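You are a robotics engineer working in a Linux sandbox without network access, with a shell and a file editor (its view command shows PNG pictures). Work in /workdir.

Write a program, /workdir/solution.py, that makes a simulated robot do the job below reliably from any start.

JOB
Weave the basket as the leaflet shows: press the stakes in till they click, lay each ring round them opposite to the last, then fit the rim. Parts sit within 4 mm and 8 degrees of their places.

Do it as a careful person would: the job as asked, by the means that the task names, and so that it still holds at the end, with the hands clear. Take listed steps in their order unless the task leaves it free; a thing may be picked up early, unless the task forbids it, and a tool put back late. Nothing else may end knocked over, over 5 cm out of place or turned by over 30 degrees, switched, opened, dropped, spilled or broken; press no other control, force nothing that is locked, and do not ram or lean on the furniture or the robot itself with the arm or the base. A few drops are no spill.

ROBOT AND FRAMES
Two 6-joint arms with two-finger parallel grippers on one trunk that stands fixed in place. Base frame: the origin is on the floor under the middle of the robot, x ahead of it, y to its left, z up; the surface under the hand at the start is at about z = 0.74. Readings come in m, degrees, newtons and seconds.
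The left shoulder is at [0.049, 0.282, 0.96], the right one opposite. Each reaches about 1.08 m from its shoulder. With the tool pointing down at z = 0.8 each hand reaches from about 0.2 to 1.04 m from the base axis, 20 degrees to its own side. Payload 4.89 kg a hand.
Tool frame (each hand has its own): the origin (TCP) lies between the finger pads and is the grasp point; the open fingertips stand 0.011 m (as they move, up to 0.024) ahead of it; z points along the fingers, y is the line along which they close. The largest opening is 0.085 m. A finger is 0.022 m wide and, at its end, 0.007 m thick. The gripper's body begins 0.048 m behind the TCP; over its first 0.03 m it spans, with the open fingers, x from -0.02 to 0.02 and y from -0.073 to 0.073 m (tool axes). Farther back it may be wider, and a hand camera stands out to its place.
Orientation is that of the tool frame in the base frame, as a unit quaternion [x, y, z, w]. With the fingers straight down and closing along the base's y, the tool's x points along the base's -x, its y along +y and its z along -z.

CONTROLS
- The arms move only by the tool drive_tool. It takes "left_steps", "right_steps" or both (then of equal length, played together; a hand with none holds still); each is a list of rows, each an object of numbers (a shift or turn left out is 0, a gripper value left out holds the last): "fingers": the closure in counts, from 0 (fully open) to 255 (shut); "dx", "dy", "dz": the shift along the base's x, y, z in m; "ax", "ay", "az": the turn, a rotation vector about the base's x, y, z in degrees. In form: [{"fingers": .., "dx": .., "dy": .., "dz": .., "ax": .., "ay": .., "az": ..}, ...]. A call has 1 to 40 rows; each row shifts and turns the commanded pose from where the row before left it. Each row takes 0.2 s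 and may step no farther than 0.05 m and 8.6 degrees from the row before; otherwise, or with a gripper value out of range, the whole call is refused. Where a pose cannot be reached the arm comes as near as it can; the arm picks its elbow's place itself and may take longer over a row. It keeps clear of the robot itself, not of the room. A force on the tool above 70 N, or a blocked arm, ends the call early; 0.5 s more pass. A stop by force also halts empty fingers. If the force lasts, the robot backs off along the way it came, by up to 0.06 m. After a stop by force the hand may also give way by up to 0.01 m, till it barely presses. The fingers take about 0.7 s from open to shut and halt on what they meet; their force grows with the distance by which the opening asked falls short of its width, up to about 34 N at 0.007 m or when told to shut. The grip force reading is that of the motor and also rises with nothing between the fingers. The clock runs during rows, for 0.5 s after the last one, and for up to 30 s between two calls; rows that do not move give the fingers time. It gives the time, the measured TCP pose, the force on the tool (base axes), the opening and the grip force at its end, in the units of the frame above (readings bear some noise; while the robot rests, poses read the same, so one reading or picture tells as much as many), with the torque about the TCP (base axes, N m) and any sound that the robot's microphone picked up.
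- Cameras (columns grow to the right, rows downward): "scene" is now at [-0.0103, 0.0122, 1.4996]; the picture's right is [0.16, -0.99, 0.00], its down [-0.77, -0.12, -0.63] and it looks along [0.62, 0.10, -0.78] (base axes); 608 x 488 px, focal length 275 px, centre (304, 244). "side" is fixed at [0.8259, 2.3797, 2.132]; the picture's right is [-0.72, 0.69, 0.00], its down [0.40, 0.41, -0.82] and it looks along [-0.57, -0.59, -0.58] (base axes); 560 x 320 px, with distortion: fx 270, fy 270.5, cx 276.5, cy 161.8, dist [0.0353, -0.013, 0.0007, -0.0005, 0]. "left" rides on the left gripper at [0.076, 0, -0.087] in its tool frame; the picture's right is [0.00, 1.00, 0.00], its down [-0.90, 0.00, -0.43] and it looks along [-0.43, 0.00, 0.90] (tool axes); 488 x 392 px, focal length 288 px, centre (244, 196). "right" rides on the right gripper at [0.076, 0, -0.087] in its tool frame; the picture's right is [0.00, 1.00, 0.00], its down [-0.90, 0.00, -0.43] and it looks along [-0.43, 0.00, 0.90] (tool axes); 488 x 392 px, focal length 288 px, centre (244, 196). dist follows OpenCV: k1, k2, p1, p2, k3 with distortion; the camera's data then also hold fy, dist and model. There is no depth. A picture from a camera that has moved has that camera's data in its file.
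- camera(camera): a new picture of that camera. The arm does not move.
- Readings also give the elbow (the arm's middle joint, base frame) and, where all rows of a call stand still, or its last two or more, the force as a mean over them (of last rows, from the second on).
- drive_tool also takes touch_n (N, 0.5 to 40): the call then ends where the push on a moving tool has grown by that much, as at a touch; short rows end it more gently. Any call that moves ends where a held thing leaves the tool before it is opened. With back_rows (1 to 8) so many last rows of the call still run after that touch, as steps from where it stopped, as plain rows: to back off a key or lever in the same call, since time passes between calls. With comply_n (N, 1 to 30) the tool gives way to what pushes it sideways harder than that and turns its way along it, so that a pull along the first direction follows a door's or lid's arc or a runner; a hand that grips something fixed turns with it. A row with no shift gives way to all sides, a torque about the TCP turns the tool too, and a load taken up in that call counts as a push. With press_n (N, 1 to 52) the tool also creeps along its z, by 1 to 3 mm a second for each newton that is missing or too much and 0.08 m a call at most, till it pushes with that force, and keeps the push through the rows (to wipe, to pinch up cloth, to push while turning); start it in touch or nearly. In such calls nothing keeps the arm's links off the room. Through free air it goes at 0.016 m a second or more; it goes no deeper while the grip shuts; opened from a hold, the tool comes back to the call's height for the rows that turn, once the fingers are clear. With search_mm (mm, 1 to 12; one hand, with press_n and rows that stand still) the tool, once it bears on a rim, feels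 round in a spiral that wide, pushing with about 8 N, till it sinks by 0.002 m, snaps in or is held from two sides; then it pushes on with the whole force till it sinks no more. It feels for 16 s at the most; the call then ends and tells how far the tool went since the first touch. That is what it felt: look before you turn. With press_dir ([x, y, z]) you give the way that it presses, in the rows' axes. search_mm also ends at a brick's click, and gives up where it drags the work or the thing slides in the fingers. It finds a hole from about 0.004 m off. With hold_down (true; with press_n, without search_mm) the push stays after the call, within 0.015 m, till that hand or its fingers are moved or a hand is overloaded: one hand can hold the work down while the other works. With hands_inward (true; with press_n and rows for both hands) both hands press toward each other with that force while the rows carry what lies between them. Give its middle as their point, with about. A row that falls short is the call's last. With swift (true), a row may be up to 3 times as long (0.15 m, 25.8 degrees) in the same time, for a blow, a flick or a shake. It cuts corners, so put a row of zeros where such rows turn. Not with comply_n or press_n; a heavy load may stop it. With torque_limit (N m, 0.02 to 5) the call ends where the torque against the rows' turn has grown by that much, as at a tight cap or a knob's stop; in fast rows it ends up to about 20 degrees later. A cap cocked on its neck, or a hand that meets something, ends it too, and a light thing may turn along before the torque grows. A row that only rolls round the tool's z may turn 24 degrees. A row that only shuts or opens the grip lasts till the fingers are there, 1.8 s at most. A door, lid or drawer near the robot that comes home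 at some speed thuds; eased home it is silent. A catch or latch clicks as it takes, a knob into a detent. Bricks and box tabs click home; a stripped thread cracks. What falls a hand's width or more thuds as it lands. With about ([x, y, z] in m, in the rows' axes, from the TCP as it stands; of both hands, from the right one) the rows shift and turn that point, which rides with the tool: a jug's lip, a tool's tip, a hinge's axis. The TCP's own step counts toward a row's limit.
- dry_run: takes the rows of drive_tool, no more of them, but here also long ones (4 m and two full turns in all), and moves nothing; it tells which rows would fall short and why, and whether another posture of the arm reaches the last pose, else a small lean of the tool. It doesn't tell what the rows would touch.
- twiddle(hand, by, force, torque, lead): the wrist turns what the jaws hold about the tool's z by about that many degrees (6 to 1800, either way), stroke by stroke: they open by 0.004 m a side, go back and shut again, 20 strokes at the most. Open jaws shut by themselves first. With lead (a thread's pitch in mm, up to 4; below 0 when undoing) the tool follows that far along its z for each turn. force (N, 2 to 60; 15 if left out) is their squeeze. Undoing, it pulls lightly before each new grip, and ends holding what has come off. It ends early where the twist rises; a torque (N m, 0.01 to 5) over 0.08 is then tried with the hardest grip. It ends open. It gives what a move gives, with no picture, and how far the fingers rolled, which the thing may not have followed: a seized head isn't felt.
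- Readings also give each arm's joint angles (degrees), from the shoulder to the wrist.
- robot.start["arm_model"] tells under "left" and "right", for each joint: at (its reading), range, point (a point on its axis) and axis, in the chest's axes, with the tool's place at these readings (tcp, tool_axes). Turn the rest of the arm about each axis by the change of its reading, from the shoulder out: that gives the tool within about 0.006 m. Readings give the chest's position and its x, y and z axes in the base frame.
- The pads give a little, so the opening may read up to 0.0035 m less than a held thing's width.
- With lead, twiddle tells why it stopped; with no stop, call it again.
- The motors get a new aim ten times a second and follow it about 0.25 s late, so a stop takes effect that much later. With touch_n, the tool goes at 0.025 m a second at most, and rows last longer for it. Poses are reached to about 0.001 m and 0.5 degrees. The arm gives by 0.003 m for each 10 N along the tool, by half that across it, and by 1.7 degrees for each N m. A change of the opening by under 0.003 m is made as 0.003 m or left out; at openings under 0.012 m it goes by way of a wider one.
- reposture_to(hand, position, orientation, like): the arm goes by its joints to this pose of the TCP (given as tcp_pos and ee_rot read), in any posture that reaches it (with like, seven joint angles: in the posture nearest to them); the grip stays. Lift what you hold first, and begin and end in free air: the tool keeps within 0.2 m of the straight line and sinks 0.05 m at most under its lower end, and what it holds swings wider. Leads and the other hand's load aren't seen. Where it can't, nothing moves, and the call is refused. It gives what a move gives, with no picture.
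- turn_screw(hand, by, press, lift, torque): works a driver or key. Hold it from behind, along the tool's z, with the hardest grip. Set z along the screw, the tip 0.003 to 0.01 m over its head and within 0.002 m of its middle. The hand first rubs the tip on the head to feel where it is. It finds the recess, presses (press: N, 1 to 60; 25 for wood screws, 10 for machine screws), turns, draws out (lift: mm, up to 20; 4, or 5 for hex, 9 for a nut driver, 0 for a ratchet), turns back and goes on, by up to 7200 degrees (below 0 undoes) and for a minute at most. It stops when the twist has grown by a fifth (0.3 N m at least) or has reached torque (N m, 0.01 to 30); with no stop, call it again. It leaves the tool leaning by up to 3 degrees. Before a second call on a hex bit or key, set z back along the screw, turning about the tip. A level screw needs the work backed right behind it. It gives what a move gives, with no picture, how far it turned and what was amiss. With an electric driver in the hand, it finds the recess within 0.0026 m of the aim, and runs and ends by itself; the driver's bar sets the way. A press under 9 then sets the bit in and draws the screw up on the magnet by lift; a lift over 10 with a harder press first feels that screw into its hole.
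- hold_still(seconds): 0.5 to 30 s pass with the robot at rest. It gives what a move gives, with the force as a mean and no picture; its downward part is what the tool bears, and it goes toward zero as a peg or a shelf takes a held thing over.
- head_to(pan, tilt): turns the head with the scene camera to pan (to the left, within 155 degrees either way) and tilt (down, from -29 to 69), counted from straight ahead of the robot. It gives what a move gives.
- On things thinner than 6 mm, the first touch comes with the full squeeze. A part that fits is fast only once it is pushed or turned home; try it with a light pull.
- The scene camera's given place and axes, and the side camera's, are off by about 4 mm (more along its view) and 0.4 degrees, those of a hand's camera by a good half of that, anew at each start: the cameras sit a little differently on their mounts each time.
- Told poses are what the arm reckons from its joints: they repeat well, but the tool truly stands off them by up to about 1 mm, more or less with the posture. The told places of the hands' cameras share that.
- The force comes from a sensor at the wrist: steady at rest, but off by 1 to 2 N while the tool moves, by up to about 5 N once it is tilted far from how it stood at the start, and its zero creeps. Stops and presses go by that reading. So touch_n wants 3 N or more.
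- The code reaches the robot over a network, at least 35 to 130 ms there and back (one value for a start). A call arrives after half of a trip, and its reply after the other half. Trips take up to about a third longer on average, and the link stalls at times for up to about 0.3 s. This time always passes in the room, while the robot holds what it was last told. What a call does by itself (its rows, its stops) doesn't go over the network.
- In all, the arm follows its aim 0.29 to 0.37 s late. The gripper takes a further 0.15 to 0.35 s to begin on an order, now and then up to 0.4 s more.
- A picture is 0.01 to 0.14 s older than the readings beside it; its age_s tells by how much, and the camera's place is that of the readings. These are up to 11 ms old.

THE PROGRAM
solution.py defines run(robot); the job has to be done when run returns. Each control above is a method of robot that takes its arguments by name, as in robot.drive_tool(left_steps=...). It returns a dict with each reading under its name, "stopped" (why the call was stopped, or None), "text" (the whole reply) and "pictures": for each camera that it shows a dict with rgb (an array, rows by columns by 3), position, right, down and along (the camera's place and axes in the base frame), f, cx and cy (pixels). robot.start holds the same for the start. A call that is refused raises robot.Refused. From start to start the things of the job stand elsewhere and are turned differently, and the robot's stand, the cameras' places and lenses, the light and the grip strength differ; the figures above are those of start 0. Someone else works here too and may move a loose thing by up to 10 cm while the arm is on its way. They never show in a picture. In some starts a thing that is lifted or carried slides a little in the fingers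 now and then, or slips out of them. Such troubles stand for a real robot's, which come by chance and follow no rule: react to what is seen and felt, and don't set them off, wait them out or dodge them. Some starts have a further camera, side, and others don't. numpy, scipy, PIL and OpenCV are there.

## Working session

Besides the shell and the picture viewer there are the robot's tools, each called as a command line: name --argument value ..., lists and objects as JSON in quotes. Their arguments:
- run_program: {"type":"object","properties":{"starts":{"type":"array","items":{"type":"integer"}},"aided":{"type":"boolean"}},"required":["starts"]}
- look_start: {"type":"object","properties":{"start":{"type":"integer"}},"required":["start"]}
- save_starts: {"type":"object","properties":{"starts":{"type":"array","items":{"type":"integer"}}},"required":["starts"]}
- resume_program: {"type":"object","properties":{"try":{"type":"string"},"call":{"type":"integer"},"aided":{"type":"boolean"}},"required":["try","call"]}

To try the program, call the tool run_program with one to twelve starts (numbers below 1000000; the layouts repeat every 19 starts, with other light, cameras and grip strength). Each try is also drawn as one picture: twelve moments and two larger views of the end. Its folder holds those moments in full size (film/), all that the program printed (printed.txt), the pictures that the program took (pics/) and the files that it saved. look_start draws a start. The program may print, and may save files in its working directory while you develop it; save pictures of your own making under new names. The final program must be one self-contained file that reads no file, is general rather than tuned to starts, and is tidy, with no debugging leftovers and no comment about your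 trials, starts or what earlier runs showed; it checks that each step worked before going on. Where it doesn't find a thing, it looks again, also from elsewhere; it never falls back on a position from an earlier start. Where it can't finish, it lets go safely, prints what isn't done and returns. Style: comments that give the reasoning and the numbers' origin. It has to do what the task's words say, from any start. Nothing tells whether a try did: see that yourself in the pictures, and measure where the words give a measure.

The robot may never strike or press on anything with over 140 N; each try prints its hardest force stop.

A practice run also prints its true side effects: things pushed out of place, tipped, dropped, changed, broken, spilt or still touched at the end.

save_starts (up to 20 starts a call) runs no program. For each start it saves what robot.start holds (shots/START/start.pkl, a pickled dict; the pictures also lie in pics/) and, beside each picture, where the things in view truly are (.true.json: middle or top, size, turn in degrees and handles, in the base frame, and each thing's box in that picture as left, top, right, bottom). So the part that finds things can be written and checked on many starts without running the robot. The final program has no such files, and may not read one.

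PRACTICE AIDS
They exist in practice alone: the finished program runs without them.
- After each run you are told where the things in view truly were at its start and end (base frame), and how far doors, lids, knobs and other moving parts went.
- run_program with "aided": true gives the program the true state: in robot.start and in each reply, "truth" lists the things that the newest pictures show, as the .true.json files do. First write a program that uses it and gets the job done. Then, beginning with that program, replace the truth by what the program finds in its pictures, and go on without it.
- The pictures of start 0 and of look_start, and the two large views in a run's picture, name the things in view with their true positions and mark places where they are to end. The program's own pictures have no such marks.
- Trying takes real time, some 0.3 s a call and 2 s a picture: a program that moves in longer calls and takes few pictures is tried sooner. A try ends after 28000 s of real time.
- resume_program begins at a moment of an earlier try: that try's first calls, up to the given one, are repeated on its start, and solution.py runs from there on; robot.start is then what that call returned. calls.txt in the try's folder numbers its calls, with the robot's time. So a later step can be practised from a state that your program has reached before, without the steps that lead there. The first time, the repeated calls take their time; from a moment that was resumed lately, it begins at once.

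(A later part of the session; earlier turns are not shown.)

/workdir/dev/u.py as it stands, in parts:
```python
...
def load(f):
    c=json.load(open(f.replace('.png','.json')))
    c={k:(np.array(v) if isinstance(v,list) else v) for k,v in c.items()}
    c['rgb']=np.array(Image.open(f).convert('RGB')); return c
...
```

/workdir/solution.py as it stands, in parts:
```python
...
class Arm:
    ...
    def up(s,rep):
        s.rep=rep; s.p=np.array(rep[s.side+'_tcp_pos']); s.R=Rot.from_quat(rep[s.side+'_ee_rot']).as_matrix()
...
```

View /workdir/v/z.png

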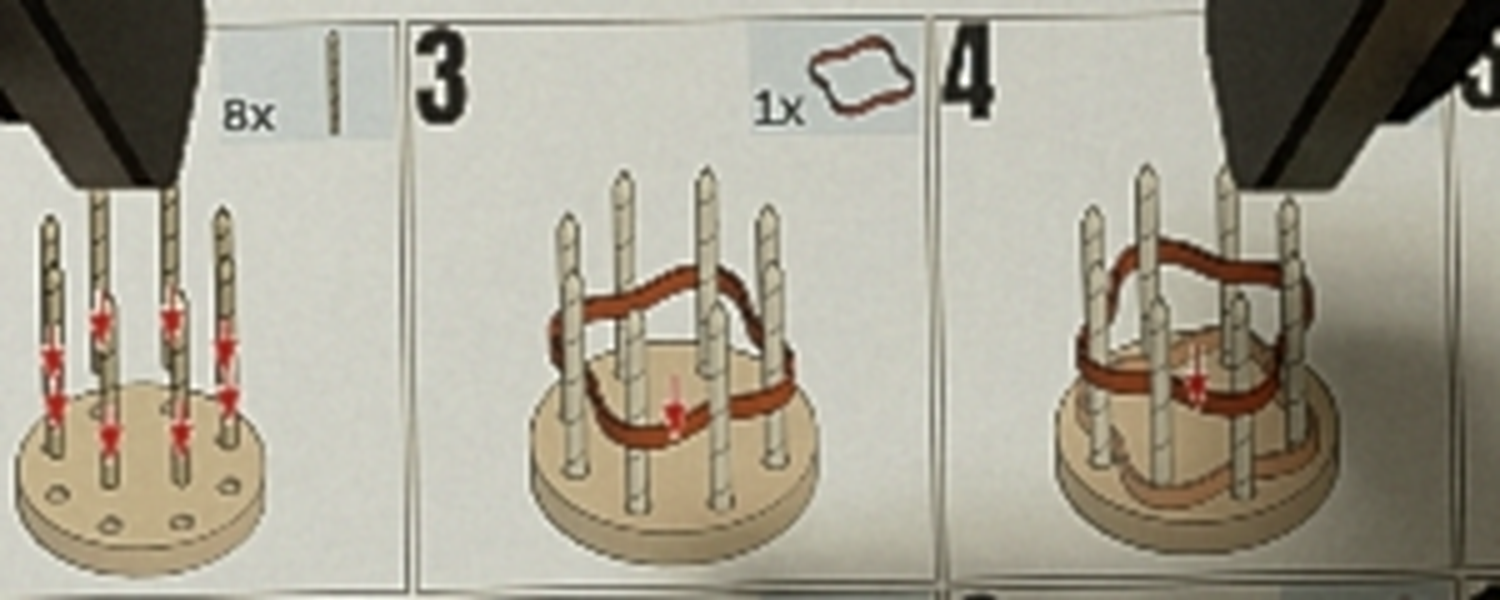

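```bash
cd /workdir; mkdir -p src; cat > src/a_head.py <<'EOF'
"""Weave the basket: press in eight stakes, lay eight wavy rings, fit the rim.

Every part is found by fitting its known outline to the edges in a picture.  The
hand cameras are first calibrated on the holes of the base, because they sit
about 2 mm off their told place and a stake has only about 1 mm to spare.  A held
part is measured again just before it is put down, since it may have slid.
Units are metres and degrees, in the robot's base frame unless said otherwise.
"""
import itertools

import cv2
import numpy as np
from scipy.optimize import least_squares
from scipy.spatial.transform import Rotation

# The leaflet's steps 3 to 10, from the bottom up.  Its first ring passes outside
# the stake at the front.
RING_ORDER = ("orange", "orange", "white", "green", "green", "white", "orange", "orange")

# The kit's sizes, measured in rectified close-up pictures.
TABLE_Z = 0.74              # as told; refined from the base's measured height
BASE_H = 0.028              # top of the base above the table
BASE_R = 0.053
STAND_R = 0.066             # the wider step under the base
CIRCLE_R = 0.040            # the eight holes of base and rim lie on this circle
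HOLE_DEPTH = 0.012
STAKE_L, STAKE_R, STAKE_POINT = 0.111, 0.0035, 0.008
RING_WAVE, RING_WALL, RING_H = 0.00625, 0.0024, 0.010   # radius: CIRCLE_R + WAVE cos 4a
RIM_IN, RIM_OUT, RIM_H, RIM_HOLE_R = 0.030, 0.050, 0.008, 0.0042
BLOCK_HALF = (0.036, 0.075)  # the block that the stakes come in
BLOCK_H, BLOCK_FLOOR = 0.026, 0.006
BLOCK_SLOTS = [(x, y) for x in (-0.022, 0.022) for y in (0.06, 0.02, -0.02, -0.06)]

# The robot, from its description and its arm model.
MAX_OPEN = 0.0853
CAMERA_AT = np.array([0.076, 0.0, -0.087])      # tool frame
CAMERA_AXIS = np.array([-0.43, 0.0, 0.903])
FINGERS_DOWN = np.diag([-1.0, 1.0, -1.0])
UP = np.array([0.0, 0.0, 1.0])


class Trouble(Exception):
    """A step cannot be done; the text says which."""


# ---------------------------------------------------------------- geometry

def turn(axis, degrees):
    return Rotation.from_euler(axis, degrees, degrees=True).as_matrix()


def heading(degrees):
    """Level unit vector(s) at that angle from the x axis."""
    a = np.radians(degrees)
    return np.stack([np.cos(a), np.sin(a), np.zeros_like(a)], -1)


def bearing(vector):
    return float(np.degrees(np.arctan2(vector[1], vector[0])))


def wrap(angle, period=360.0):
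    return (angle + period / 2) % period - period / 2


def unit(v):
    return v / np.maximum(np.linalg.norm(v, axis=-1, keepdims=True), 1e-12)


def level_distance(a, b):
    return np.linalg.norm((np.asarray(a) - b)[..., :2], axis=-1)


def hand_axes(yaw, lean=0.0):
    """Tool axes with the fingers down, then swung by lean toward the direction yaw.

    The camera is on the side facing away from yaw."""
    return turn("z", yaw) @ turn("y", -lean) @ FINGERS_DOWN


class Pose:
    """A place p and axes R; a * b chains two, a(points) maps points out of it."""

    def __init__(self, p=(0.0, 0.0, 0.0), R=np.eye(3)):
        self.p, self.R = np.array(p, float), np.array(R, float)

    def __mul__(self, other):
        return Pose(self(other.p), self.R @ other.R)

    def __call__(self, points):
        return np.asarray(points) @ self.R.T + self.p

    def inverse(self):
        return Pose(-self.R.T @ self.p, self.R.T)

    def shifted(self, shift):
        return Pose(self.p + shift, self.R)

    def at_height(self, z):
        return Pose([self.p[0], self.p[1], z], self.R)

    def nudged(self, step):
        """Moved in its own axes by three shifts and a rotation vector."""
        return self * Pose(step[:3], Rotation.from_rotvec(step[3:], degrees=True).as_matrix())

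    def spun(self, degrees):
        return Pose(self.p, self.R @ turn("z", degrees))

    def angle_to(self, other):
        return float(np.degrees(Rotation.from_matrix(self.R.T @ other.R).magnitude()))

    @property
    def yaw(self):
        return bearing(self.R[:, 0])

    @property
    def tilt(self):
        return float(np.degrees(np.arccos(np.clip(self.R[2, 2], -1, 1))))


EOF
cat > src/c_arm.py <<'EOF'
# -------------------------------------------------------------------- arms

class Arm:
    """One arm with its gripper and camera."""

    def __init__(self, robot, side):
        self.robot, self.side = robot, side
        self.outward = 1.0 if side == "left" else -1.0
        self.pivot = np.add(robot.start["chest position"],
                            robot.start["arm_model"][side]["point"][0])
        self.mount = np.zeros(6)    # the camera's true place, as a nudge of the told one
        self.base = None            # the basket's base as this arm reckons it
        self.note(robot.start)

    def note(self, reply):
        self.pose = Pose(reply[self.side + "_tcp_pos"],
                         Rotation.from_quat(reply[self.side + "_ee_rot"]).as_matrix())
        self.width = reply[self.side + "_grip_width"]
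        self.force = np.array(reply[self.side + "_ft_force"])
        self.stopped = reply["stopped"]
        self.heard = str(reply.get("heard", ""))

    def drive(self, rows, **options):
        self.note(self.robot.drive_tool(**{self.side + "_steps": rows}, **options))

    def look(self):
        picture = self.robot.camera(camera=self.side)["pictures"][self.side]
        return View(picture, self.mount, self.pose, self.width)

    def facing(self, point):
        return bearing(point - self.pivot)

    def twist(self, pose):
        """The hand's yaw away from the arm's own plane: nearly the last joint's angle."""
        plane = self.facing(pose.p) + self.outward * 11.0   # the wrist is set 0.133 m inward
        return wrap(bearing(pose.R[:, 1]) - 90.0 - plane)

    def stretch(self, pose):
        """Distance from shoulder to wrist for that pose; the two links span 0.817 m."""
        wrist = pose.p - 0.242 * pose.R[:, 2] - self.pivot
        level = max(np.hypot(wrist[0], wrist[1]), 0.14)
        ahead = heading(bearing(wrist) + self.outward * np.degrees(np.arcsin(0.133 / level)))
        wrist = wrist - 0.1 * unit(np.cross(pose.R[:, 2], np.cross(UP, ahead)))
        return float(np.hypot(wrist @ ahead, wrist[2]))

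    def reaches(self, pose):
        return 0.2 < self.stretch(pose) < 0.811 and abs(self.twist(pose)) < 160.0

    def rows_between(self, start, goal, step):
        """Rows along a straight line, turning the way that keeps off the wrist's stop."""
        short = wrap(bearing(goal.R[:, 1]) - bearing(start.R[:, 1]))
        needed = (self.twist(goal) - self.twist(start)
                  + wrap(self.facing(goal.p) - self.facing(start.p)))
        yaw = needed + wrap(short - needed)
        tilt = Rotation.from_matrix(turn("z", -yaw) @ goal.R @ start.R.T).as_rotvec(degrees=True)
        count = int(np.ceil(max(np.linalg.norm(goal.p - start.p) / step,
                                (abs(yaw) + np.linalg.norm(tilt)) / 8.0, 1)))
        rows, before = [], start.R
        for share in np.arange(1, count + 1) / count:
            axes = (turn("z", share * yaw)
                    @ Rotation.from_rotvec(share * tilt, degrees=True).as_matrix() @ start.R)
            rows.append(np.r_[(goal.p - start.p) / count,
                              Rotation.from_matrix(axes @ before.T).as_rotvec(degrees=True)])
            before = axes
        return rows

    def move(self, *goals, step=0.035, opening=None, **options):
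        """Go through the poses; tell whether the last was come to without a stop."""
        steps = []
        for start, goal in zip((self.pose,) + goals, goals):
            steps += self.rows_between(start, goal, step)
        # The arm lags by a third of a second: ease out, so that the reading is settled.
        steps[-1:] = [steps[-1] * share for share in (0.7, 0.3, 0.0)]
        rows = [dict(zip(("dx", "dy", "dz", "ax", "ay", "az"), map(float, s))) for s in steps]
        if opening is not None:
            rows[0]["fingers"] = self.counts(opening)
        for first in range(0, len(rows), 40):
            self.drive(rows[first:first + 40], **options)
            if self.stopped:
                return False
        return np.linalg.norm(self.pose.p - goals[-1].p) < 0.004

    def settle(self, goal):
        """Take out what is left of a move's error, down to the joints' stiction."""
        for _ in range(2):
            if np.linalg.norm(self.pose.p - goal.p) > 0.0004 or self.pose.angle_to(goal) > 0.2:
                self.move(goal, step=0.005)

    def travel(self, goal, clear, opening=None):
        """Go up to the height clear, across, and down to the goal."""
        way = [self.drawn_in(pose.at_height(max(pose.p[2], clear))) for pose in (self.pose, goal)]
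        return self.move(*way, goal, opening=opening)

    def drawn_in(self, pose):
        """The pose, brought toward the shoulder as far as the reach demands."""
        excess = self.stretch(pose) - 0.808
        return pose.shifted(-1.1 * max(excess, 0.0) * heading(self.facing(pose.p)))

    @staticmethod
    def counts(opening):
        return int(round(255 * (1 - np.clip(opening / MAX_OPEN, 0, 1))))

    def fingers(self, opening):
        self.drive([{"fingers": self.counts(opening)}, {}])

    @staticmethod
    def viewpoint(target, distance, yaw, lean=0.0):
        """The tool's pose that has the target in mid picture at that distance."""
        axes = hand_axes(yaw, lean)
        return Pose(target - axes @ (CAMERA_AT + distance * CAMERA_AXIS), axes)

    def park(self, clear):
        """Wait before the own shoulder, out of the other arm's way and the head's view."""
        rest = Pose([self.pivot[0] + 0.36, self.pivot[1] + 0.06 * self.outward, TABLE_Z + 0.3],
                    FINGERS_DOWN)
        if np.linalg.norm(self.pose.p - rest.p) > 0.02:
            self.travel(rest, clear)


EOF
cat > dev/collect.py <<'EOF'
import pickle
class View:
    def __init__(s,pic,mount,pose,width): s.pic=pic; s.pose=pose; s.width=width
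LOG=[]
def run(robot):
    try: run2(robot)
    finally:
        pickle.dump(LOG,open('data.pkl','wb')); open('log.txt','w').write('\n'.join(TXT))
TXT=[]
def say(*a): TXT.append(' '.join(str(x) for x in a))
def run2(robot):
    L=Arm(robot,'left'); R=Arm(robot,'right')
    def shot(A,tag):
        name=A.side if A else 'scene'
        rep=robot.camera(camera=name); pic=dict(rep['pictures'][name])
        pic['rgb']=cv2.imencode('.png',pic['rgb'])[1].tobytes()
        LOG.append(dict(tag=tag,cam=name,pic=pic,truth=rep['truth'],arms={a.side:(a.pose.p,a.pose.R,a.width) for a in (L,R)}))
        return rep['truth']
    def near(T,name,p):
        T=[t for t in T if name in t['name']]
        return min(T,key=lambda t:np.linalg.norm(np.array(t['centre'])-p)) if T else None
    def inhand(A,T,name,tag):
        t=near(T,name,A.pose.p-[0,0,.03])
        if t: say(tag,'w',A.width,(A.pose.inverse()(t['centre'])*1000).round(1),'yaw',round(wrap(t['yaw']-A.pose.yaw,90),1),'tilt',t['tilt'],A.stopped,A.heard)
    def lost(A,tag):
        if A.width>0.003 and not (A.width>.06 and A.width<.072): return False
        say('LOST',tag,A.pose.p,A.stopped,A.heard); print('LOST',tag)
        p=A.pose.p.copy(); p[2]=.74
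        A.travel(A.drawn_in(A.viewpoint(p,.33,A.facing(p))),.93,opening=MAX_OPEN)
        for t in shot(A,'lost'): say('     ',t['name'],t['centre'],t['yaw'],t['tilt'])
        return True
    T0=robot.start['truth']
    CL=.93
    L.park(CL); R.park(CL)
    T0=shot(None,'scene')
    st=np.array([t['centre'] for t in T0 if 'stake' in t['name']]).max(0)
    st=np.round((st-[.802,-.0376,0])/.05)*.05+[.802,-.0376,0]
    B=np.array([st[0]-.197,st[1]+.1546,.768]); K=np.array([st[0]-.022,st[1]-.06,.766])
    say('B',B,'K',K)
    for A in (L,R):
        f=A.facing(B)
        for d,y,l,o in [(.27,0,0,0),(.16,0,15,0),(.16,80,0,0),(.17,80,-25,0),(.23,-80,-25,0),(.16,-80,0,0)]:
            g=A.viewpoint(B,d,f+y,l); ok=A.travel(g,.87 if d<.25 else CL); say('cal',A.side,round(A.stretch(g),3),round(A.twist(g)),ok,A.stopped)
            shot(A,'cal')
        p=B+[0,A.outward*.17,-.03]
        A.travel(A.viewpoint(p,.42,0,-10),CL); shot(A,'over')
        if A is L: A.park(CL)
    R.travel(R.viewpoint(K,.27,0,0),CL); shot(R,'block')
    R.travel(R.viewpoint(K,.25,35,5),CL); shot(R,'block')
    g=L.viewpoint(B+[0,0,.13],.27,-80,20); say('obs',L.travel(g,CL),L.stretch(g),L.stopped)
    for s,a in zip(BLOCK_SLOTS,(45,0,90,-45,135,-90,180,-135)):
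        h=B+.04*heading(float(a)); g=Pose([K[0]+s[0],K[1]+s[1],.846],hand_axes(0,15))
        R.travel(g.at_height(.90),.91,opening=.024); R.move(g,step=.012); R.settle(g)
        R.fingers(0); say('grip',R.width,R.force)
        R.move(g.at_height(.88),step=.01)
        if lost(R,'stake lift'): continue
        g=Pose([h[0],h[1],.98],hand_axes(15,15))
        R.travel(g,.98)
        if lost(R,'stake carry'): continue
        inhand(R,shot(R,'stake_hi'),'stake','stake_hi'); shot(L,'stake_obs')
        R.move(g.at_height(.875),step=.02)
        if lost(R,'stake down'): continue
        R.settle(g.at_height(.875))
        T=shot(R,'stake_lo'); inhand(R,T,'stake','stake_lo'); shot(L,'stake_obs_lo')
        R.move(R.pose.at_height(.845),step=.002,touch_n=14); say('in',R.pose.p,R.heard)
        if 'snap' not in R.heard: print('NO SNAP',a)
        R.fingers(.02); R.move(R.pose.at_height(.91))
    L.park(CL)
    R.travel(R.viewpoint(B+[0,0,.05],.2,20,0),CL,opening=MAX_OPEN); shot(R,'stakes')
    todo=[t for t in T0 if 'wavy' in t['name']]
    for i,c in enumerate(RING_ORDER):
        t=near(todo,c,B); todo.remove(t); p=np.array(t['centre'])
        A,O=(L,R) if p[1]>0.04 else (R,L); O.park(CL)
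        for k in range(3):
            y=wrap(t['yaw']+45-A.facing(p)*.6,90)+A.facing(p)*.6
            if k==0:
                A.travel(A.viewpoint(p,.26,A.facing(p),0),CL,opening=MAX_OPEN); t=near(shot(A,'ring_far '+c),c+' wavy',p)
            else:
                g=Pose(p+.0215*heading(y),hand_axes(y)).at_height(.7565)
                A.travel(g.at_height(.795),.89); t=near(shot(A,'ring_near '+c),c+' wavy',p)
            d=np.linalg.norm(t['centre']-p); p=np.array(t['centre'])
            if d>.003: say('MOVED',k,c,d,p); print('MOVED')
            elif k: break
        A.move(g,step=.005,touch_n=5); A.fingers(.07); say('grip',A.width,A.pose.p)
        A.move(g.at_height(.80),step=.015)
        if lost(A,'ring lift'): continue
        inhand(A,shot(A,'ring_up '+c),'wavy','ring_up')
        f=A.facing(B)*.6; y=wrap(45*(i+1)-f,90)+f
        g=Pose(B+.0215*heading(y),hand_axes(y))
        A.travel(g.at_height(.905),.92)
        if lost(A,'ring carry'): continue
        inhand(A,shot(A,'ring_hi '+c),'wavy','ring_hi')
        A.move(g.at_height(.888),step=.006)
        if lost(A,'ring hover'): continue
        inhand(A,shot(A,'ring_lo '+c),'wavy','ring_lo')
        A.move(g.at_height(max(.828,.7855+.01*i)),step=.005,touch_n=5); say('lower',A.pose.p,A.stopped)
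        A.fingers(MAX_OPEN); say('open',A.heard); A.move(g.at_height(.90),step=.015)
        shot(A,f'ring_laid {c} {i}')
    t=near(T0,'rim',B); p=np.array(t['centre'])
    A,O=(L,R); O.park(CL)
    for k in range(3):
        f=A.facing(p); y=wrap(t['yaw']+22.5-f,45)+f
        if k==0:
            A.travel(A.viewpoint(p,.28,f,10),CL,opening=.04); t=near(shot(A,'rim_far'),'rim',p)
        else:
            g=Pose(p-.039*heading(y),hand_axes(y-90)).at_height(.765)
            say('rim',A.travel(g.at_height(.81),.92),A.stretch(g)); t=near(shot(A,'rim_near'),'rim',p)
        d=np.linalg.norm(t['centre']-p); p=np.array(t['centre'])
        if d>.003: say('MOVED',k,'rim',d,p); print('MOVED')
        elif k: break
    A.move(g,step=.005,touch_n=5); A.fingers(0); say('grip',A.width,A.pose.p)
    A.move(g.at_height(.80),step=.015)
    if lost(A,'rim lift'): return
    inhand(A,shot(A,'rim_up'),'rim','rim_up')
    y=-22.5; g=Pose(B-.039*heading(y),hand_axes(y-90))
    A.travel(g.at_height(.915),.93)
    if lost(A,'rim carry'): return
    inhand(A,shot(A,'rim_hi'),'rim','rim_hi')
    A.move(g.at_height(.897),step=.006); inhand(A,shot(A,'rim_lo'),'rim','rim_lo')
    A.move(g.at_height(.868),step=.003,touch_n=5); say('lower',A.pose.p)
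    A.fingers(.036); A.move(g.at_height(.93),step=.015)
    A.travel(A.viewpoint(B+[0,0,.085],.19,A.facing(B)),CL,opening=MAX_OPEN); shot(A,'rim_laid')
    A.park(CL)
EOF
cat src/a_head.py src/c_arm.py dev/collect.py > solution.py
```

```text
(no output)
```

run_program --starts '[1,5,7,8,13,14]' --aided true

```text
start 1: the program ran to its end; ended at 536 s after 325 calls; force stops 0; side effects: none; picture: runs/005_start1/film.png
truly, at the start (base frame, m): orange wavy ring middle [0.575, 0.146, 0.745], turned -78.0 degrees; orange wavy ring middle [0.59, -0.248, 0.745], turned -45.0 degrees; white wavy ring middle [0.71, 0.283, 0.745], turned -83.0 degrees; green wavy ring middle [0.71, -0.122, 0.745], turned -52.0 degrees; green wavy ring middle [0.493, -0.026, 0.745], turned -67.0 degrees; white wavy ring middle [0.59, 0.282, 0.745], turned -38.0 degrees; orange wavy ring middle [0.715, -0.25, 0.745], turned -97.0 degrees; orange wavy ring middle [0.71, 0.157, 0.745], turned -45.0 degrees; basket rim middle [0.81, 0.017, 0.744], turned -80.0 degrees; rolled paper stake middle [0.808, -0.138, 0.802], turned 90.0 degrees; rolled paper stake middle [0.808, -0.178, 0.802], turned 90.0 degrees; rolled paper stake middle [0.808, -0.218, 0.802], turned 90.0 degrees; rolled paper stake middle [0.808, -0.258, 0.801], turned 90.0 degrees; rolled paper stake middle [0.852, -0.138, 0.802], turned 90.0 degrees; rolled paper stake middle [0.852, -0.177, 0.802], turned 90.0 degrees; rolled paper stake middle [0.852, -0.217, 0.802], turned 90.0 degrees
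truly, at the end (base frame, m): orange wavy ring middle [0.657, 0.017, 0.783], turned -46.0 degrees; orange wavy ring middle [0.656, 0.017, 0.832], turned 1.0 degrees; white wavy ring middle [0.657, 0.016, 0.793], turned -89.0 degrees; green wavy ring middle [0.655, 0.017, 0.803], turned -45.0 degrees; green wavy ring middle [0.655, 0.017, 0.813], turned -90.0 degrees; white wavy ring middle [0.656, 0.018, 0.822], turned -44.0 degrees; orange wavy ring middle [0.655, 0.018, 0.842], turned -135.0 degrees; orange wavy ring middle [0.657, 0.016, 0.773], turned -90.0 degrees; basket rim middle [0.656, 0.018, 0.851], turned -90.0 degrees; rolled paper stake middle [0.684, 0.046, 0.812], turned 105.0 degrees; rolled paper stake middle [0.695, 0.017, 0.812], turned 105.0 degrees; rolled paper stake middle [0.655, 0.057, 0.812], turned 105.0 degrees; rolled paper stake middle [0.684, -0.011, 0.812], turned 105.0 degrees; rolled paper stake middle [0.627, 0.045, 0.812], turned 106.0 degrees; rolled paper stake middle [0.656, -0.023, 0.812], turned 106.0 degrees; rolled paper stake middle [0.615, 0.017, 0.812], turned 106.0 degrees

start 5: the program ran to its end; ended at 565 s after 318 calls; force stops 0; side effects: none; picture: runs/005_start5/film.png
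truly, at the start (base frame, m): orange wavy ring middle [0.669, 0.151, 0.745], turned -92.0 degrees; orange wavy ring middle [0.69, -0.247, 0.745], turned -45.0 degrees; white wavy ring middle [0.881, 0.291, 0.745], turned -93.0 degrees; green wavy ring middle [0.81, -0.122, 0.745], turned -52.0 degrees; green wavy ring middle [0.583, -0.048, 0.745], turned -111.0 degrees; white wavy ring middle [0.69, 0.283, 0.745], turned -38.0 degrees; orange wavy ring middle [0.81, -0.247, 0.745], turned -97.0 degrees; orange wavy ring middle [0.834, 0.17, 0.745], turned 13.0 degrees; basket rim middle [0.895, 0.021, 0.744], turned -80.0 degrees; rolled paper stake middle [0.908, -0.137, 0.802], turned 90.0 degrees; rolled paper stake middle [0.908, -0.177, 0.802], turned 90.0 degrees; rolled paper stake middle [0.952, -0.137, 0.802], turned 90.0 degrees; coin cell middle [0.67, -0.427, 0.756], turned -90.0 degrees; paper shade middle [0.76, -0.352, 0.775], turned -90.0 degrees; tea light body middle [0.67, -0.497, 0.747], turned -90.0 degrees; gold bead middle [0.74, -0.442, 0.749], turned 90.0 degrees
truly, at the end (base frame, m): orange wavy ring middle [0.756, 0.017, 0.773], turned -91.0 degrees; orange wavy ring middle [0.753, 0.017, 0.843], turned -42.0 degrees; white wavy ring middle [0.753, 0.016, 0.823], turned -45.0 degrees; green wavy ring middle [0.754, 0.016, 0.803], turned -46.0 degrees; green wavy ring middle [0.753, 0.016, 0.813], turned -90.0 degrees; white wavy ring middle [0.753, 0.016, 0.793], turned -90.0 degrees; orange wavy ring middle [0.754, 0.016, 0.833], turned -91.0 degrees; orange wavy ring middle [0.755, 0.018, 0.783], turned 45.0 degrees; basket rim middle [0.892, 0.022, 0.744], turned -80.0 degrees; rolled paper stake middle [0.783, 0.046, 0.812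], turned 97.0 degrees; rolled paper stake middle [0.795, 0.017, 0.812], turned 105.0 degrees; rolled paper stake middle [0.754, 0.057, 0.812], turned 106.0 degrees; rolled paper stake middle [0.783, -0.011, 0.812], turned 106.0 degrees; rolled paper stake middle [0.726, 0.045, 0.812], turned 105.0 degrees; rolled paper stake middle [0.755, -0.023, 0.812], turned 105.0 degrees; rolled paper stake middle [0.715, 0.017, 0.812], turned 105.0 degrees
MOVED
LOST rim lift

start 7: the program ran to its end; ended at 551 s after 320 calls; force stops 0; side effects: none; picture: runs/005_start7/film.png
truly, at the start (base frame, m): orange wavy ring middle [0.609, 0.123, 0.745], turned -119.0 degrees; orange wavy ring middle [0.69, -0.248, 0.745], turned -45.0 degrees; white wavy ring middle [0.815, 0.286, 0.745], turned -78.0 degrees; green wavy ring middle [0.81, -0.122, 0.745], turned -52.0 degrees; green wavy ring middle [0.681, -0.11, 0.745], turned -95.0 degrees; white wavy ring middle [0.655, 0.27, 0.745], turned -40.0 degrees; orange wavy ring middle [0.81, -0.247, 0.745], turned -97.0 degrees; orange wavy ring middle [0.832, 0.158, 0.745], turned -58.0 degrees; basket rim middle [0.91, 0.013, 0.744], turned -89.0 degrees; rolled paper stake middle [0.908, -0.138, 0.802], turned 90.0 degrees; rolled paper stake middle [0.908, -0.178, 0.802], turned 90.0 degrees; rolled paper stake middle [0.908, -0.218, 0.802], turned 90.0 degrees; rolled paper stake middle [0.908, -0.258, 0.801], turned 90.0 degrees; rolled paper stake middle [0.952, -0.138, 0.802], turned 90.0 degrees; rolled paper stake middle [0.952, -0.177, 0.802], turned 90.0 degrees; rolled paper stake middle [0.952, -0.217, 0.802], turned 90.0 degrees
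truly, at the end (base frame, m): orange wavy ring middle [0.756, 0.017, 0.786], turned -133.0 degrees; orange wavy ring middle [0.756, 0.017, 0.846], turned -45.0 degrees; white wavy ring middle [0.756, 0.017, 0.826], turned -45.0 degrees; green wavy ring middle [0.756, 0.018, 0.816], turned 0.0 degrees; green wavy ring middle [0.756, 0.017, 0.806], turned -134.0 degrees; white wavy ring middle [0.756, 0.017, 0.796], turned -90.0 degrees; orange wavy ring middle [0.756, 0.017, 0.836], turned -90.0 degrees; orange wavy ring middle [0.755, 0.016, 0.776], turned -91.0 degrees; basket rim middle [0.756, 0.017, 0.855], turned -90.0 degrees; rolled paper stake middle [0.834, 0.075, 0.758], turned 126.0 degrees; rolled paper stake middle [0.795, 0.017, 0.812], turned 105.0 degrees; rolled paper stake middle [0.783, -0.011, 0.812], turned 105.0 degrees; rolled paper stake middle [0.727, 0.046, 0.812], turned 105.0 degrees; rolled paper stake middle [0.755, -0.023, 0.812], turned 105.0 degrees; rolled paper stake middle [0.715, 0.017, 0.812], turned 105.0 degrees; rolled paper stake middle [0.727, -0.011, 0.812], turned 105.0 degrees
NO SNAP 45
LOST stake down

start 8: the program ran to its end; ended at 546 s after 320 calls; force stops 0; side effects: none; picture: runs/005_start8/film.png
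truly, at the start (base frame, m): orange wavy ring middle [0.47, 0.259, 0.745], turned -139.0 degrees; orange wavy ring middle [0.484, -0.099, 0.745], turned -83.0 degrees; white wavy ring middle [0.735, 0.441, 0.745], turned -91.0 degrees; green wavy ring middle [0.71, 0.028, 0.745], turned -52.0 degrees; green wavy ring middle [0.492, 0.064, 0.745], turned -95.0 degrees; white wavy ring middle [0.535, 0.41, 0.745], turned -40.0 degrees; orange wavy ring middle [0.681, -0.102, 0.745], turned -102.0 degrees; orange wavy ring middle [0.751, 0.314, 0.745], turned 15.0 degrees; basket rim middle [0.806, 0.161, 0.744], turned -178.0 degrees; rolled paper stake middle [0.808, 0.012, 0.802], turned 90.0 degrees; rolled paper stake middle [0.808, -0.028, 0.802], turned 90.0 degrees; rolled paper stake middle [0.808, -0.068, 0.802], turned 90.0 degrees; rolled paper stake middle [0.808, -0.108, 0.801], turned 90.0 degrees; rolled paper stake middle [0.852, -0.027, 0.802], turned 90.0 degrees; rolled paper stake middle [0.852, -0.067, 0.802], turned 90.0 degrees; rolled paper stake middle [0.852, -0.108, 0.801], turned 90.0 degrees
truly, at the end (base frame, m): orange wavy ring middle [0.655, 0.167, 0.783], turned -135.0 degrees; orange wavy ring middle [0.655, 0.167, 0.843], turned -134.0 degrees; white wavy ring middle [0.655, 0.167, 0.823], turned -135.0 degrees; green wavy ring middle [0.656, 0.167, 0.803], turned -45.0 degrees; green wavy ring middle [0.655, 0.167, 0.813], turned -90.0 degrees; white wavy ring middle [0.656, 0.166, 0.793], turned -90.0 degrees; orange wavy ring middle [0.655, 0.167, 0.833], turned -90.0 degrees; orange wavy ring middle [0.655, 0.166, 0.773], turned 1.0 degrees; basket rim middle [0.804, 0.162, 0.744], turned -177.0 degrees; rolled paper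 stake middle [0.683, 0.196, 0.812], turned 106.0 degrees; rolled paper stake middle [0.694, 0.167, 0.812], turned 106.0 degrees; rolled paper stake middle [0.654, 0.207, 0.812], turned 106.0 degrees; rolled paper stake middle [0.683, 0.139, 0.812], turned 105.0 degrees; rolled paper stake middle [0.626, 0.196, 0.812], turned 104.0 degrees; rolled paper stake middle [0.655, 0.127, 0.812], turned 104.0 degrees; rolled paper stake middle [0.614, 0.167, 0.812], turned 105.0 degrees
MOVED
LOST rim carry

start 13: the program ran to its end; ended at 568 s after 320 calls; force stops 0; side effects: none; picture: runs/005_start13/film.png
truly, at the start (base frame, m): orange wavy ring middle [0.5, 0.116, 0.745], turned -132.0 degrees; orange wavy ring middle [0.47, -0.139, 0.745], turned -15.0 degrees; white wavy ring middle [0.726, 0.332, 0.745], turned -84.0 degrees; green wavy ring middle [0.71, -0.072, 0.745], turned -52.0 degrees; green wavy ring middle [0.59, -0.072, 0.745], turned -90.0 degrees; white wavy ring middle [0.52, 0.326, 0.745], turned -33.0 degrees; orange wavy ring middle [0.719, -0.192, 0.745], turned -90.0 degrees; orange wavy ring middle [0.747, 0.208, 0.745], turned -41.0 degrees; basket rim middle [0.81, 0.067, 0.744], turned -80.0 degrees; rolled paper stake middle [0.808, -0.088, 0.802], turned 90.0 degrees; rolled paper stake middle [0.808, -0.128, 0.802], turned 90.0 degrees; rolled paper stake middle [0.808, -0.168, 0.802], turned 90.0 degrees; rolled paper stake middle [0.808, -0.208, 0.801], turned 90.0 degrees; rolled paper stake middle [0.852, -0.088, 0.802], turned 90.0 degrees; rolled paper stake middle [0.852, -0.127, 0.802], turned 90.0 degrees; rolled paper stake middle [0.852, -0.167, 0.802], turned 90.0 degrees
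truly, at the end (base frame, m): orange wavy ring middle [0.502, 0.116, 0.745], turned -132.0 degrees; orange wavy ring middle [0.655, 0.067, 0.832], turned -44.0 degrees; white wavy ring middle [0.656, 0.066, 0.783], turned -91.0 degrees; green wavy ring middle [0.657, 0.067, 0.793], turned -46.0 degrees; green wavy ring middle [0.656, 0.068, 0.803], turned -91.0 degrees; white wavy ring middle [0.656, 0.067, 0.813], turned -45.0 degrees; orange wavy ring middle [0.655, 0.067, 0.822], turned -91.0 degrees; orange wavy ring middle [0.655, 0.067, 0.773], turned -44.0 degrees; basket rim middle [0.655, 0.067, 0.841], turned -90.0 degrees; rolled paper stake middle [0.683, 0.096, 0.812], turned 106.0 degrees; rolled paper stake middle [0.695, 0.068, 0.812], turned 105.0 degrees; rolled paper stake middle [0.655, 0.107, 0.812], turned 120.0 degrees; rolled paper stake middle [0.684, 0.039, 0.812], turned 105.0 degrees; rolled paper stake middle [0.627, 0.096, 0.812], turned 105.0 degrees; rolled paper stake middle [0.655, 0.027, 0.812], turned 106.0 degrees; rolled paper stake middle [0.615, 0.067, 0.812], turned 105.0 degrees
LOST ring lift

start 14: the program ran to its end; ended at 566 s after 323 calls; force stops 0; side effects: none; picture: runs/005_start14/film.png
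truly, at the start (base frame, m): orange wavy ring middle [0.606, 0.058, 0.745], turned -92.0 degrees; orange wavy ring middle [0.627, -0.254, 0.745], turned -30.0 degrees; white wavy ring middle [0.832, 0.28, 0.745], turned -86.0 degrees; green wavy ring middle [0.81, -0.122, 0.745], turned -52.0 degrees; green wavy ring middle [0.598, -0.098, 0.745], turned -108.0 degrees; white wavy ring middle [0.617, 0.248, 0.745], turned -33.0 degrees; orange wavy ring middle [0.796, -0.249, 0.745], turned -91.0 degrees; orange wavy ring middle [0.81, 0.157, 0.745], turned -45.0 degrees; basket rim middle [0.91, 0.017, 0.744], turned -80.0 degrees; rolled paper stake middle [0.908, -0.138, 0.802], turned 90.0 degrees; rolled paper stake middle [0.908, -0.178, 0.802], turned 90.0 degrees; rolled paper stake middle [0.908, -0.218, 0.802], turned 90.0 degrees; rolled paper stake middle [0.908, -0.258, 0.801], turned 90.0 degrees; rolled paper stake middle [0.952, -0.138, 0.802], turned 90.0 degrees; rolled paper stake middle [0.952, -0.177, 0.802], turned 90.0 degrees; rolled paper stake middle [0.952, -0.217, 0.802], turned 90.0 degrees
truly, at the end (base frame, m): orange wavy ring middle [0.756, 0.018, 0.783], turned -45.0 degrees; orange wavy ring middle [0.753, 0.017, 0.842], turned -45.0 degrees; white wavy ring middle [0.755, 0.017, 0.822], turned -45.0 degrees; green wavy ring middle [0.755, 0.017, 0.803], turned -45.0 degrees; green wavy ring middle [0.755, 0.017, 0.813], turned -91.0 degrees; white wavy ring middle [0.755, 0.016, 0.793], turned -89.0 degrees; orange wavy ring middle [0.754, 0.017, 0.832], turned -90.0 degrees; orange wavy ring middle [0.755, 0.016, 0.773], turned -90.0 degrees; basket rim middle [0.755, 0.017, 0.851], turned -90.0 degrees; rolled paper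 stake middle [0.783, 0.046, 0.812], turned 106.0 degrees; rolled paper stake middle [0.795, 0.017, 0.812], turned 105.0 degrees; rolled paper stake middle [0.755, 0.057, 0.812], turned 105.0 degrees; rolled paper stake middle [0.783, -0.011, 0.812], turned 105.0 degrees; rolled paper stake middle [0.727, 0.046, 0.812], turned 105.0 degrees; rolled paper stake middle [0.755, -0.023, 0.812], turned 105.0 degrees; rolled paper stake middle [0.715, 0.017, 0.812], turned 104.0 degrees
```

```bash
cd /workdir; ls runs/005_start1; for s in 7; do echo == $s; cut -c1-200 runs/005_start$s/log.txt | head -48; done; for s in 5 8 13; do echo == $s; grep -B3 -E "LOST|MOVED" runs/005_start$s/log.txt | cut -c1-250; done; echo; grep -hE "tilt ([2-9]|[1-9][0-9])" runs/005*/log.txt; grep -h False runs/005*/log.txt | cut -c1-200
```

```text
calls.txt
data.pkl
film
film.png
log.txt
pics
printed.txt
solution.py
== 7
B [0.755 0.017 0.768] K [ 0.93   -0.1976  0.766 ]
cal left 0.684 -11 True None
cal left 0.628 -11 True None
cal left 0.702 68 True None
cal left 0.736 67 True None
cal left 0.742 -89 False None
cal left 0.702 -90 True None
cal right 0.701 11 True None
cal right 0.646 11 True None
cal right 0.719 91 True None
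cal right 0.75 89 True None
cal right 0.764 -67 False None
cal right 0.719 -69 True None
obs True 0.6580642102564686 None
grip 0.0069 [ 0.2 -0.2  0.4]
stake_hi w 0.0069 [11.5 -0.2 43. ] yaw 0.0 tilt 1 None 
stake_lo w 0.0069 [10.6  0.4 43. ] yaw 0.0 tilt 1 None 
in [0.7833 0.045  0.8681] 
grip 0.0069 [-0.2  0.4  0.3]
stake_hi w 0.0069 [11.6  0.4 41.9] yaw -0.0 tilt 0 None 
stake_lo w 0.0069 [11.4  0.4 42.7] yaw -0.2 tilt 0 None 
in [0.7955 0.0168 0.8555] snap
grip 0.0069 [-0.2  0.8  0.5]
stake_hi w 0.0069 [10.8  0.6 43.3] yaw 0.2 tilt 0 None 
LOST stake down [0.7557 0.0574 0.8856] stopped in row 6 (right hand): the held thing left the tool; the commanded pose is now the measured one 
      orange wavy ring [0.609, 0.123, 0.745] -119.0 0
      orange wavy ring [0.69, -0.248, 0.745] -45.0 0
      white wavy ring [0.815, 0.286, 0.745] -78.0 0
      green wavy ring [0.81, -0.122, 0.745] -52.0 0
      green wavy ring [0.681, -0.11, 0.745] -95.0 0
      white wavy ring [0.655, 0.27, 0.745] -40.0 0
      orange wavy ring [0.81, -0.247, 0.745] -97.0 0
      orange wavy ring [0.832, 0.158, 0.745] -58.0 0
      basket rim [0.91, 0.013, 0.744] -89.0 0
      rolled paper stake [0.834, 0.076, 0.757] 126.0 107
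      rolled paper stake [0.795, 0.017, 0.812] 106.0 0
      rolled paper stake [0.745, 0.002, 0.771] 169.0 90
      rolled paper stake [0.908, -0.258, 0.801] 90.0 0
      rolled paper stake [0.952, -0.138, 0.802] 90.0 0
      rolled paper stake [0.952, -0.177, 0.802] 90.0 0
      rolled paper stake [0.952, -0.217, 0.802] 90.0 0
grip 0.0069 [0.1 0.8 0.7]
stake_hi w 0.0069 [11.3  0.3 43.5] yaw 0.1 tilt 0 None 
stake_lo w 0.0069 [11.6  0.3 43.6] yaw 0.0 tilt 0 None 
in [ 0.7837 -0.0111  0.8565] snap
grip 0.0069 [0.1 0.3 0.1]
stake_hi w 0.0069 [11.4  0.6 43.2] yaw -0.2 tilt 2 None 
stake_lo w 0.0069 [11.7  0.3 42.6] yaw 0.1 tilt 0 None 
== 5
ring_lo w 0.076 [21.6 -0.  10.5] yaw 45.0 tilt 0 None 
lower [0.7701 0.0324 0.8458] None
open 
MOVED 1 orange 0.08807383266328311 [ 0.671 -0.161  0.745]
--
open 
rim True 0.7788269720452778
grip 0.0216 [0.857  0.0291 0.7655]
LOST rim lift [0.857  0.0296 0.7994] stopped in row 5 (left hand): the held thing left the tool; the commanded pose is now the measured one 
== 8
ring_lo w 0.076 [21.3  0.  12. ] yaw -44.9 tilt 1 None 
lower [0.6697 0.1517 0.8286] None
open 
MOVED 1 orange 0.06579513659838392 [0.443 0.199 0.745]
--
rim True 0.6406397301652729
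grip 0.0215 [0.7694 0.1747 0.765 ]
rim_up w 0.0215 [ 0.3 37.8 21.4] yaw 22.5 tilt 0 None 
LOST rim carry [0.7464 0.1756 0.93  ] stopped in row 5 (left hand): the held thing left the tool; the commanded pose is now the measured one thud
== 13
stake_lo w 0.0067 [20.7 30.3 59.6] yaw -0.2 tilt 0 None 
in [0.6266 0.0389 0.856 ] snap
grip 0.076 [0.5214 0.1167 0.757 ]
LOST ring lift [0.5211 0.117  0.7994] stopped in row 5 (left hand): the held thing left the tool; the commanded pose is now the measured one 

stake_hi w 0.0067 [11.2 -0.  42.3] yaw 0.6 tilt 2 None 
ring_hi w 0.076 [21.4  0.4 12. ] yaw 44.9 tilt 4 None 
ring_lo w 0.076 [21.7  0.3 12.5] yaw 44.9 tilt 3 None 
ring_hi w 0.076 [21.2 -0.2 13. ] yaw 45.0 tilt 3 None 
ring_lo w 0.076 [21.4 -0.4 12.8] yaw 45.0 tilt 3 None 
stake_hi w 0.0069 [11.4  0.6 43.2] yaw -0.2 tilt 2 None 
ring_up w 0.076 [22.2 -0.  12. ] yaw 45.0 tilt 4 None 
ring_hi w 0.076 [21.6  0.2 11.7] yaw -44.7 tilt 4 None 
ring_lo w 0.076 [21.9  0.5 11.4] yaw 44.8 tilt 4 None 
ring_hi w 0.076 [22.4  0.2 12.1] yaw 44.7 tilt 3 None 
ring_lo w 0.076 [22.2  0.2 12.5] yaw -44.9 tilt 4 None 
cal left 0.743 -89 False None
cal right 0.765 -67 False None
cal left 0.742 -89 False None
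cal right 0.764 -67 False None
cal left 0.742 -89 False None
cal right 0.764 -67 False None
cal right 0.779 -67 False None
```

```bash
cd /workdir; cat > dev/data.py <<'EOF'
import pickle,glob,cv2,numpy as np
def records(run):
    L=pickle.load(open(run+'/data.pkl','rb'))
    for r in L: r['run']=run.split('/')[-1]
    return L
def pic(r):
    p=dict(r['pic']); p['rgb']=cv2.imdecode(np.frombuffer(p['rgb'],np.uint8),1); return p
def sheet(ims,cols,out='/workdir/v/m.png',scale=1):
    ims=[cv2.resize(i,None,fx=scale,fy=scale,interpolation=cv2.INTER_CUBIC if scale>1 else cv2.INTER_AREA) for i in ims]
    h=max(i.shape[0] for i in ims);w=max(i.shape[1] for i in ims)
    M=np.zeros((h*((len(ims)+cols-1)//cols),w*cols,3),np.uint8)
    for j,i in enumerate(ims): M[(j//cols)*h:(j//cols)*h+i.shape[0],(j%cols)*w:(j%cols)*w+i.shape[1]]=i
    cv2.imwrite(out,M[...,::-1])
EOF
cd dev; python3 - <<'EOF'
import re,glob,numpy as np
from data import *
for k in ('stake_','ring_','rim_'):
    V=[]
    for f in glob.glob('../runs/005*/log.txt'):
        for l in open(f):
            m=re.match(k+r'\w+ w (\S+) \[(.*)\] yaw (\S+) tilt (\d+)',l)
            if m:
                v=[float(x) for x in m[2].split()]+[float(m[4])]
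                if k!='stake_' or abs(v[1])<5: V.append(v)
    V=np.array(V); print(k,len(V),V.mean(0).round(2),V.std(0).round(2),V.min(0),V.max(0))
ims=[]
for s in (1,5,7,8,13,14):
    L=records(f'../runs/005_start{s}')
    r=[r for r in L if r['tag']=='stake_lo']
    ims+=[cv2.resize(pic(r[j])['rgb'][100:250,184:304],None,fx=2.5,fy=2.5,interpolation=cv2.INTER_CUBIC) for j in (0,)]
sheet(ims,6,'/workdir/v/z.png')
L=records('../runs/005_start7')
sheet([pic([r for r in L if r['tag']==t][j])['rgb'] for t,j in [('lost',0),('stake_obs',3),('block',0),('block',1),('over',0),('over',1)]],3)
EOF
```

```text
stake_ 83 [11.52  0.09 43.04  0.34] [0.52 0.38 0.55 0.52] [10.2 -0.9 41.9  0. ] [13.1  1.2 44.3  2. ]
ring_ 141 [21.68  0.13 11.62  0.46] [0.51 0.4  0.55 0.92] [20.2 -0.9 10.5  0. ] [23.2  1.1 13.   4. ]
rim_ 13 [ 0.47 38.85 21.38  0.23] [0.44 0.42 0.36 0.42] [-0.3 37.8 20.8  0. ] [ 1.2 39.4 22.1  1. ]
```

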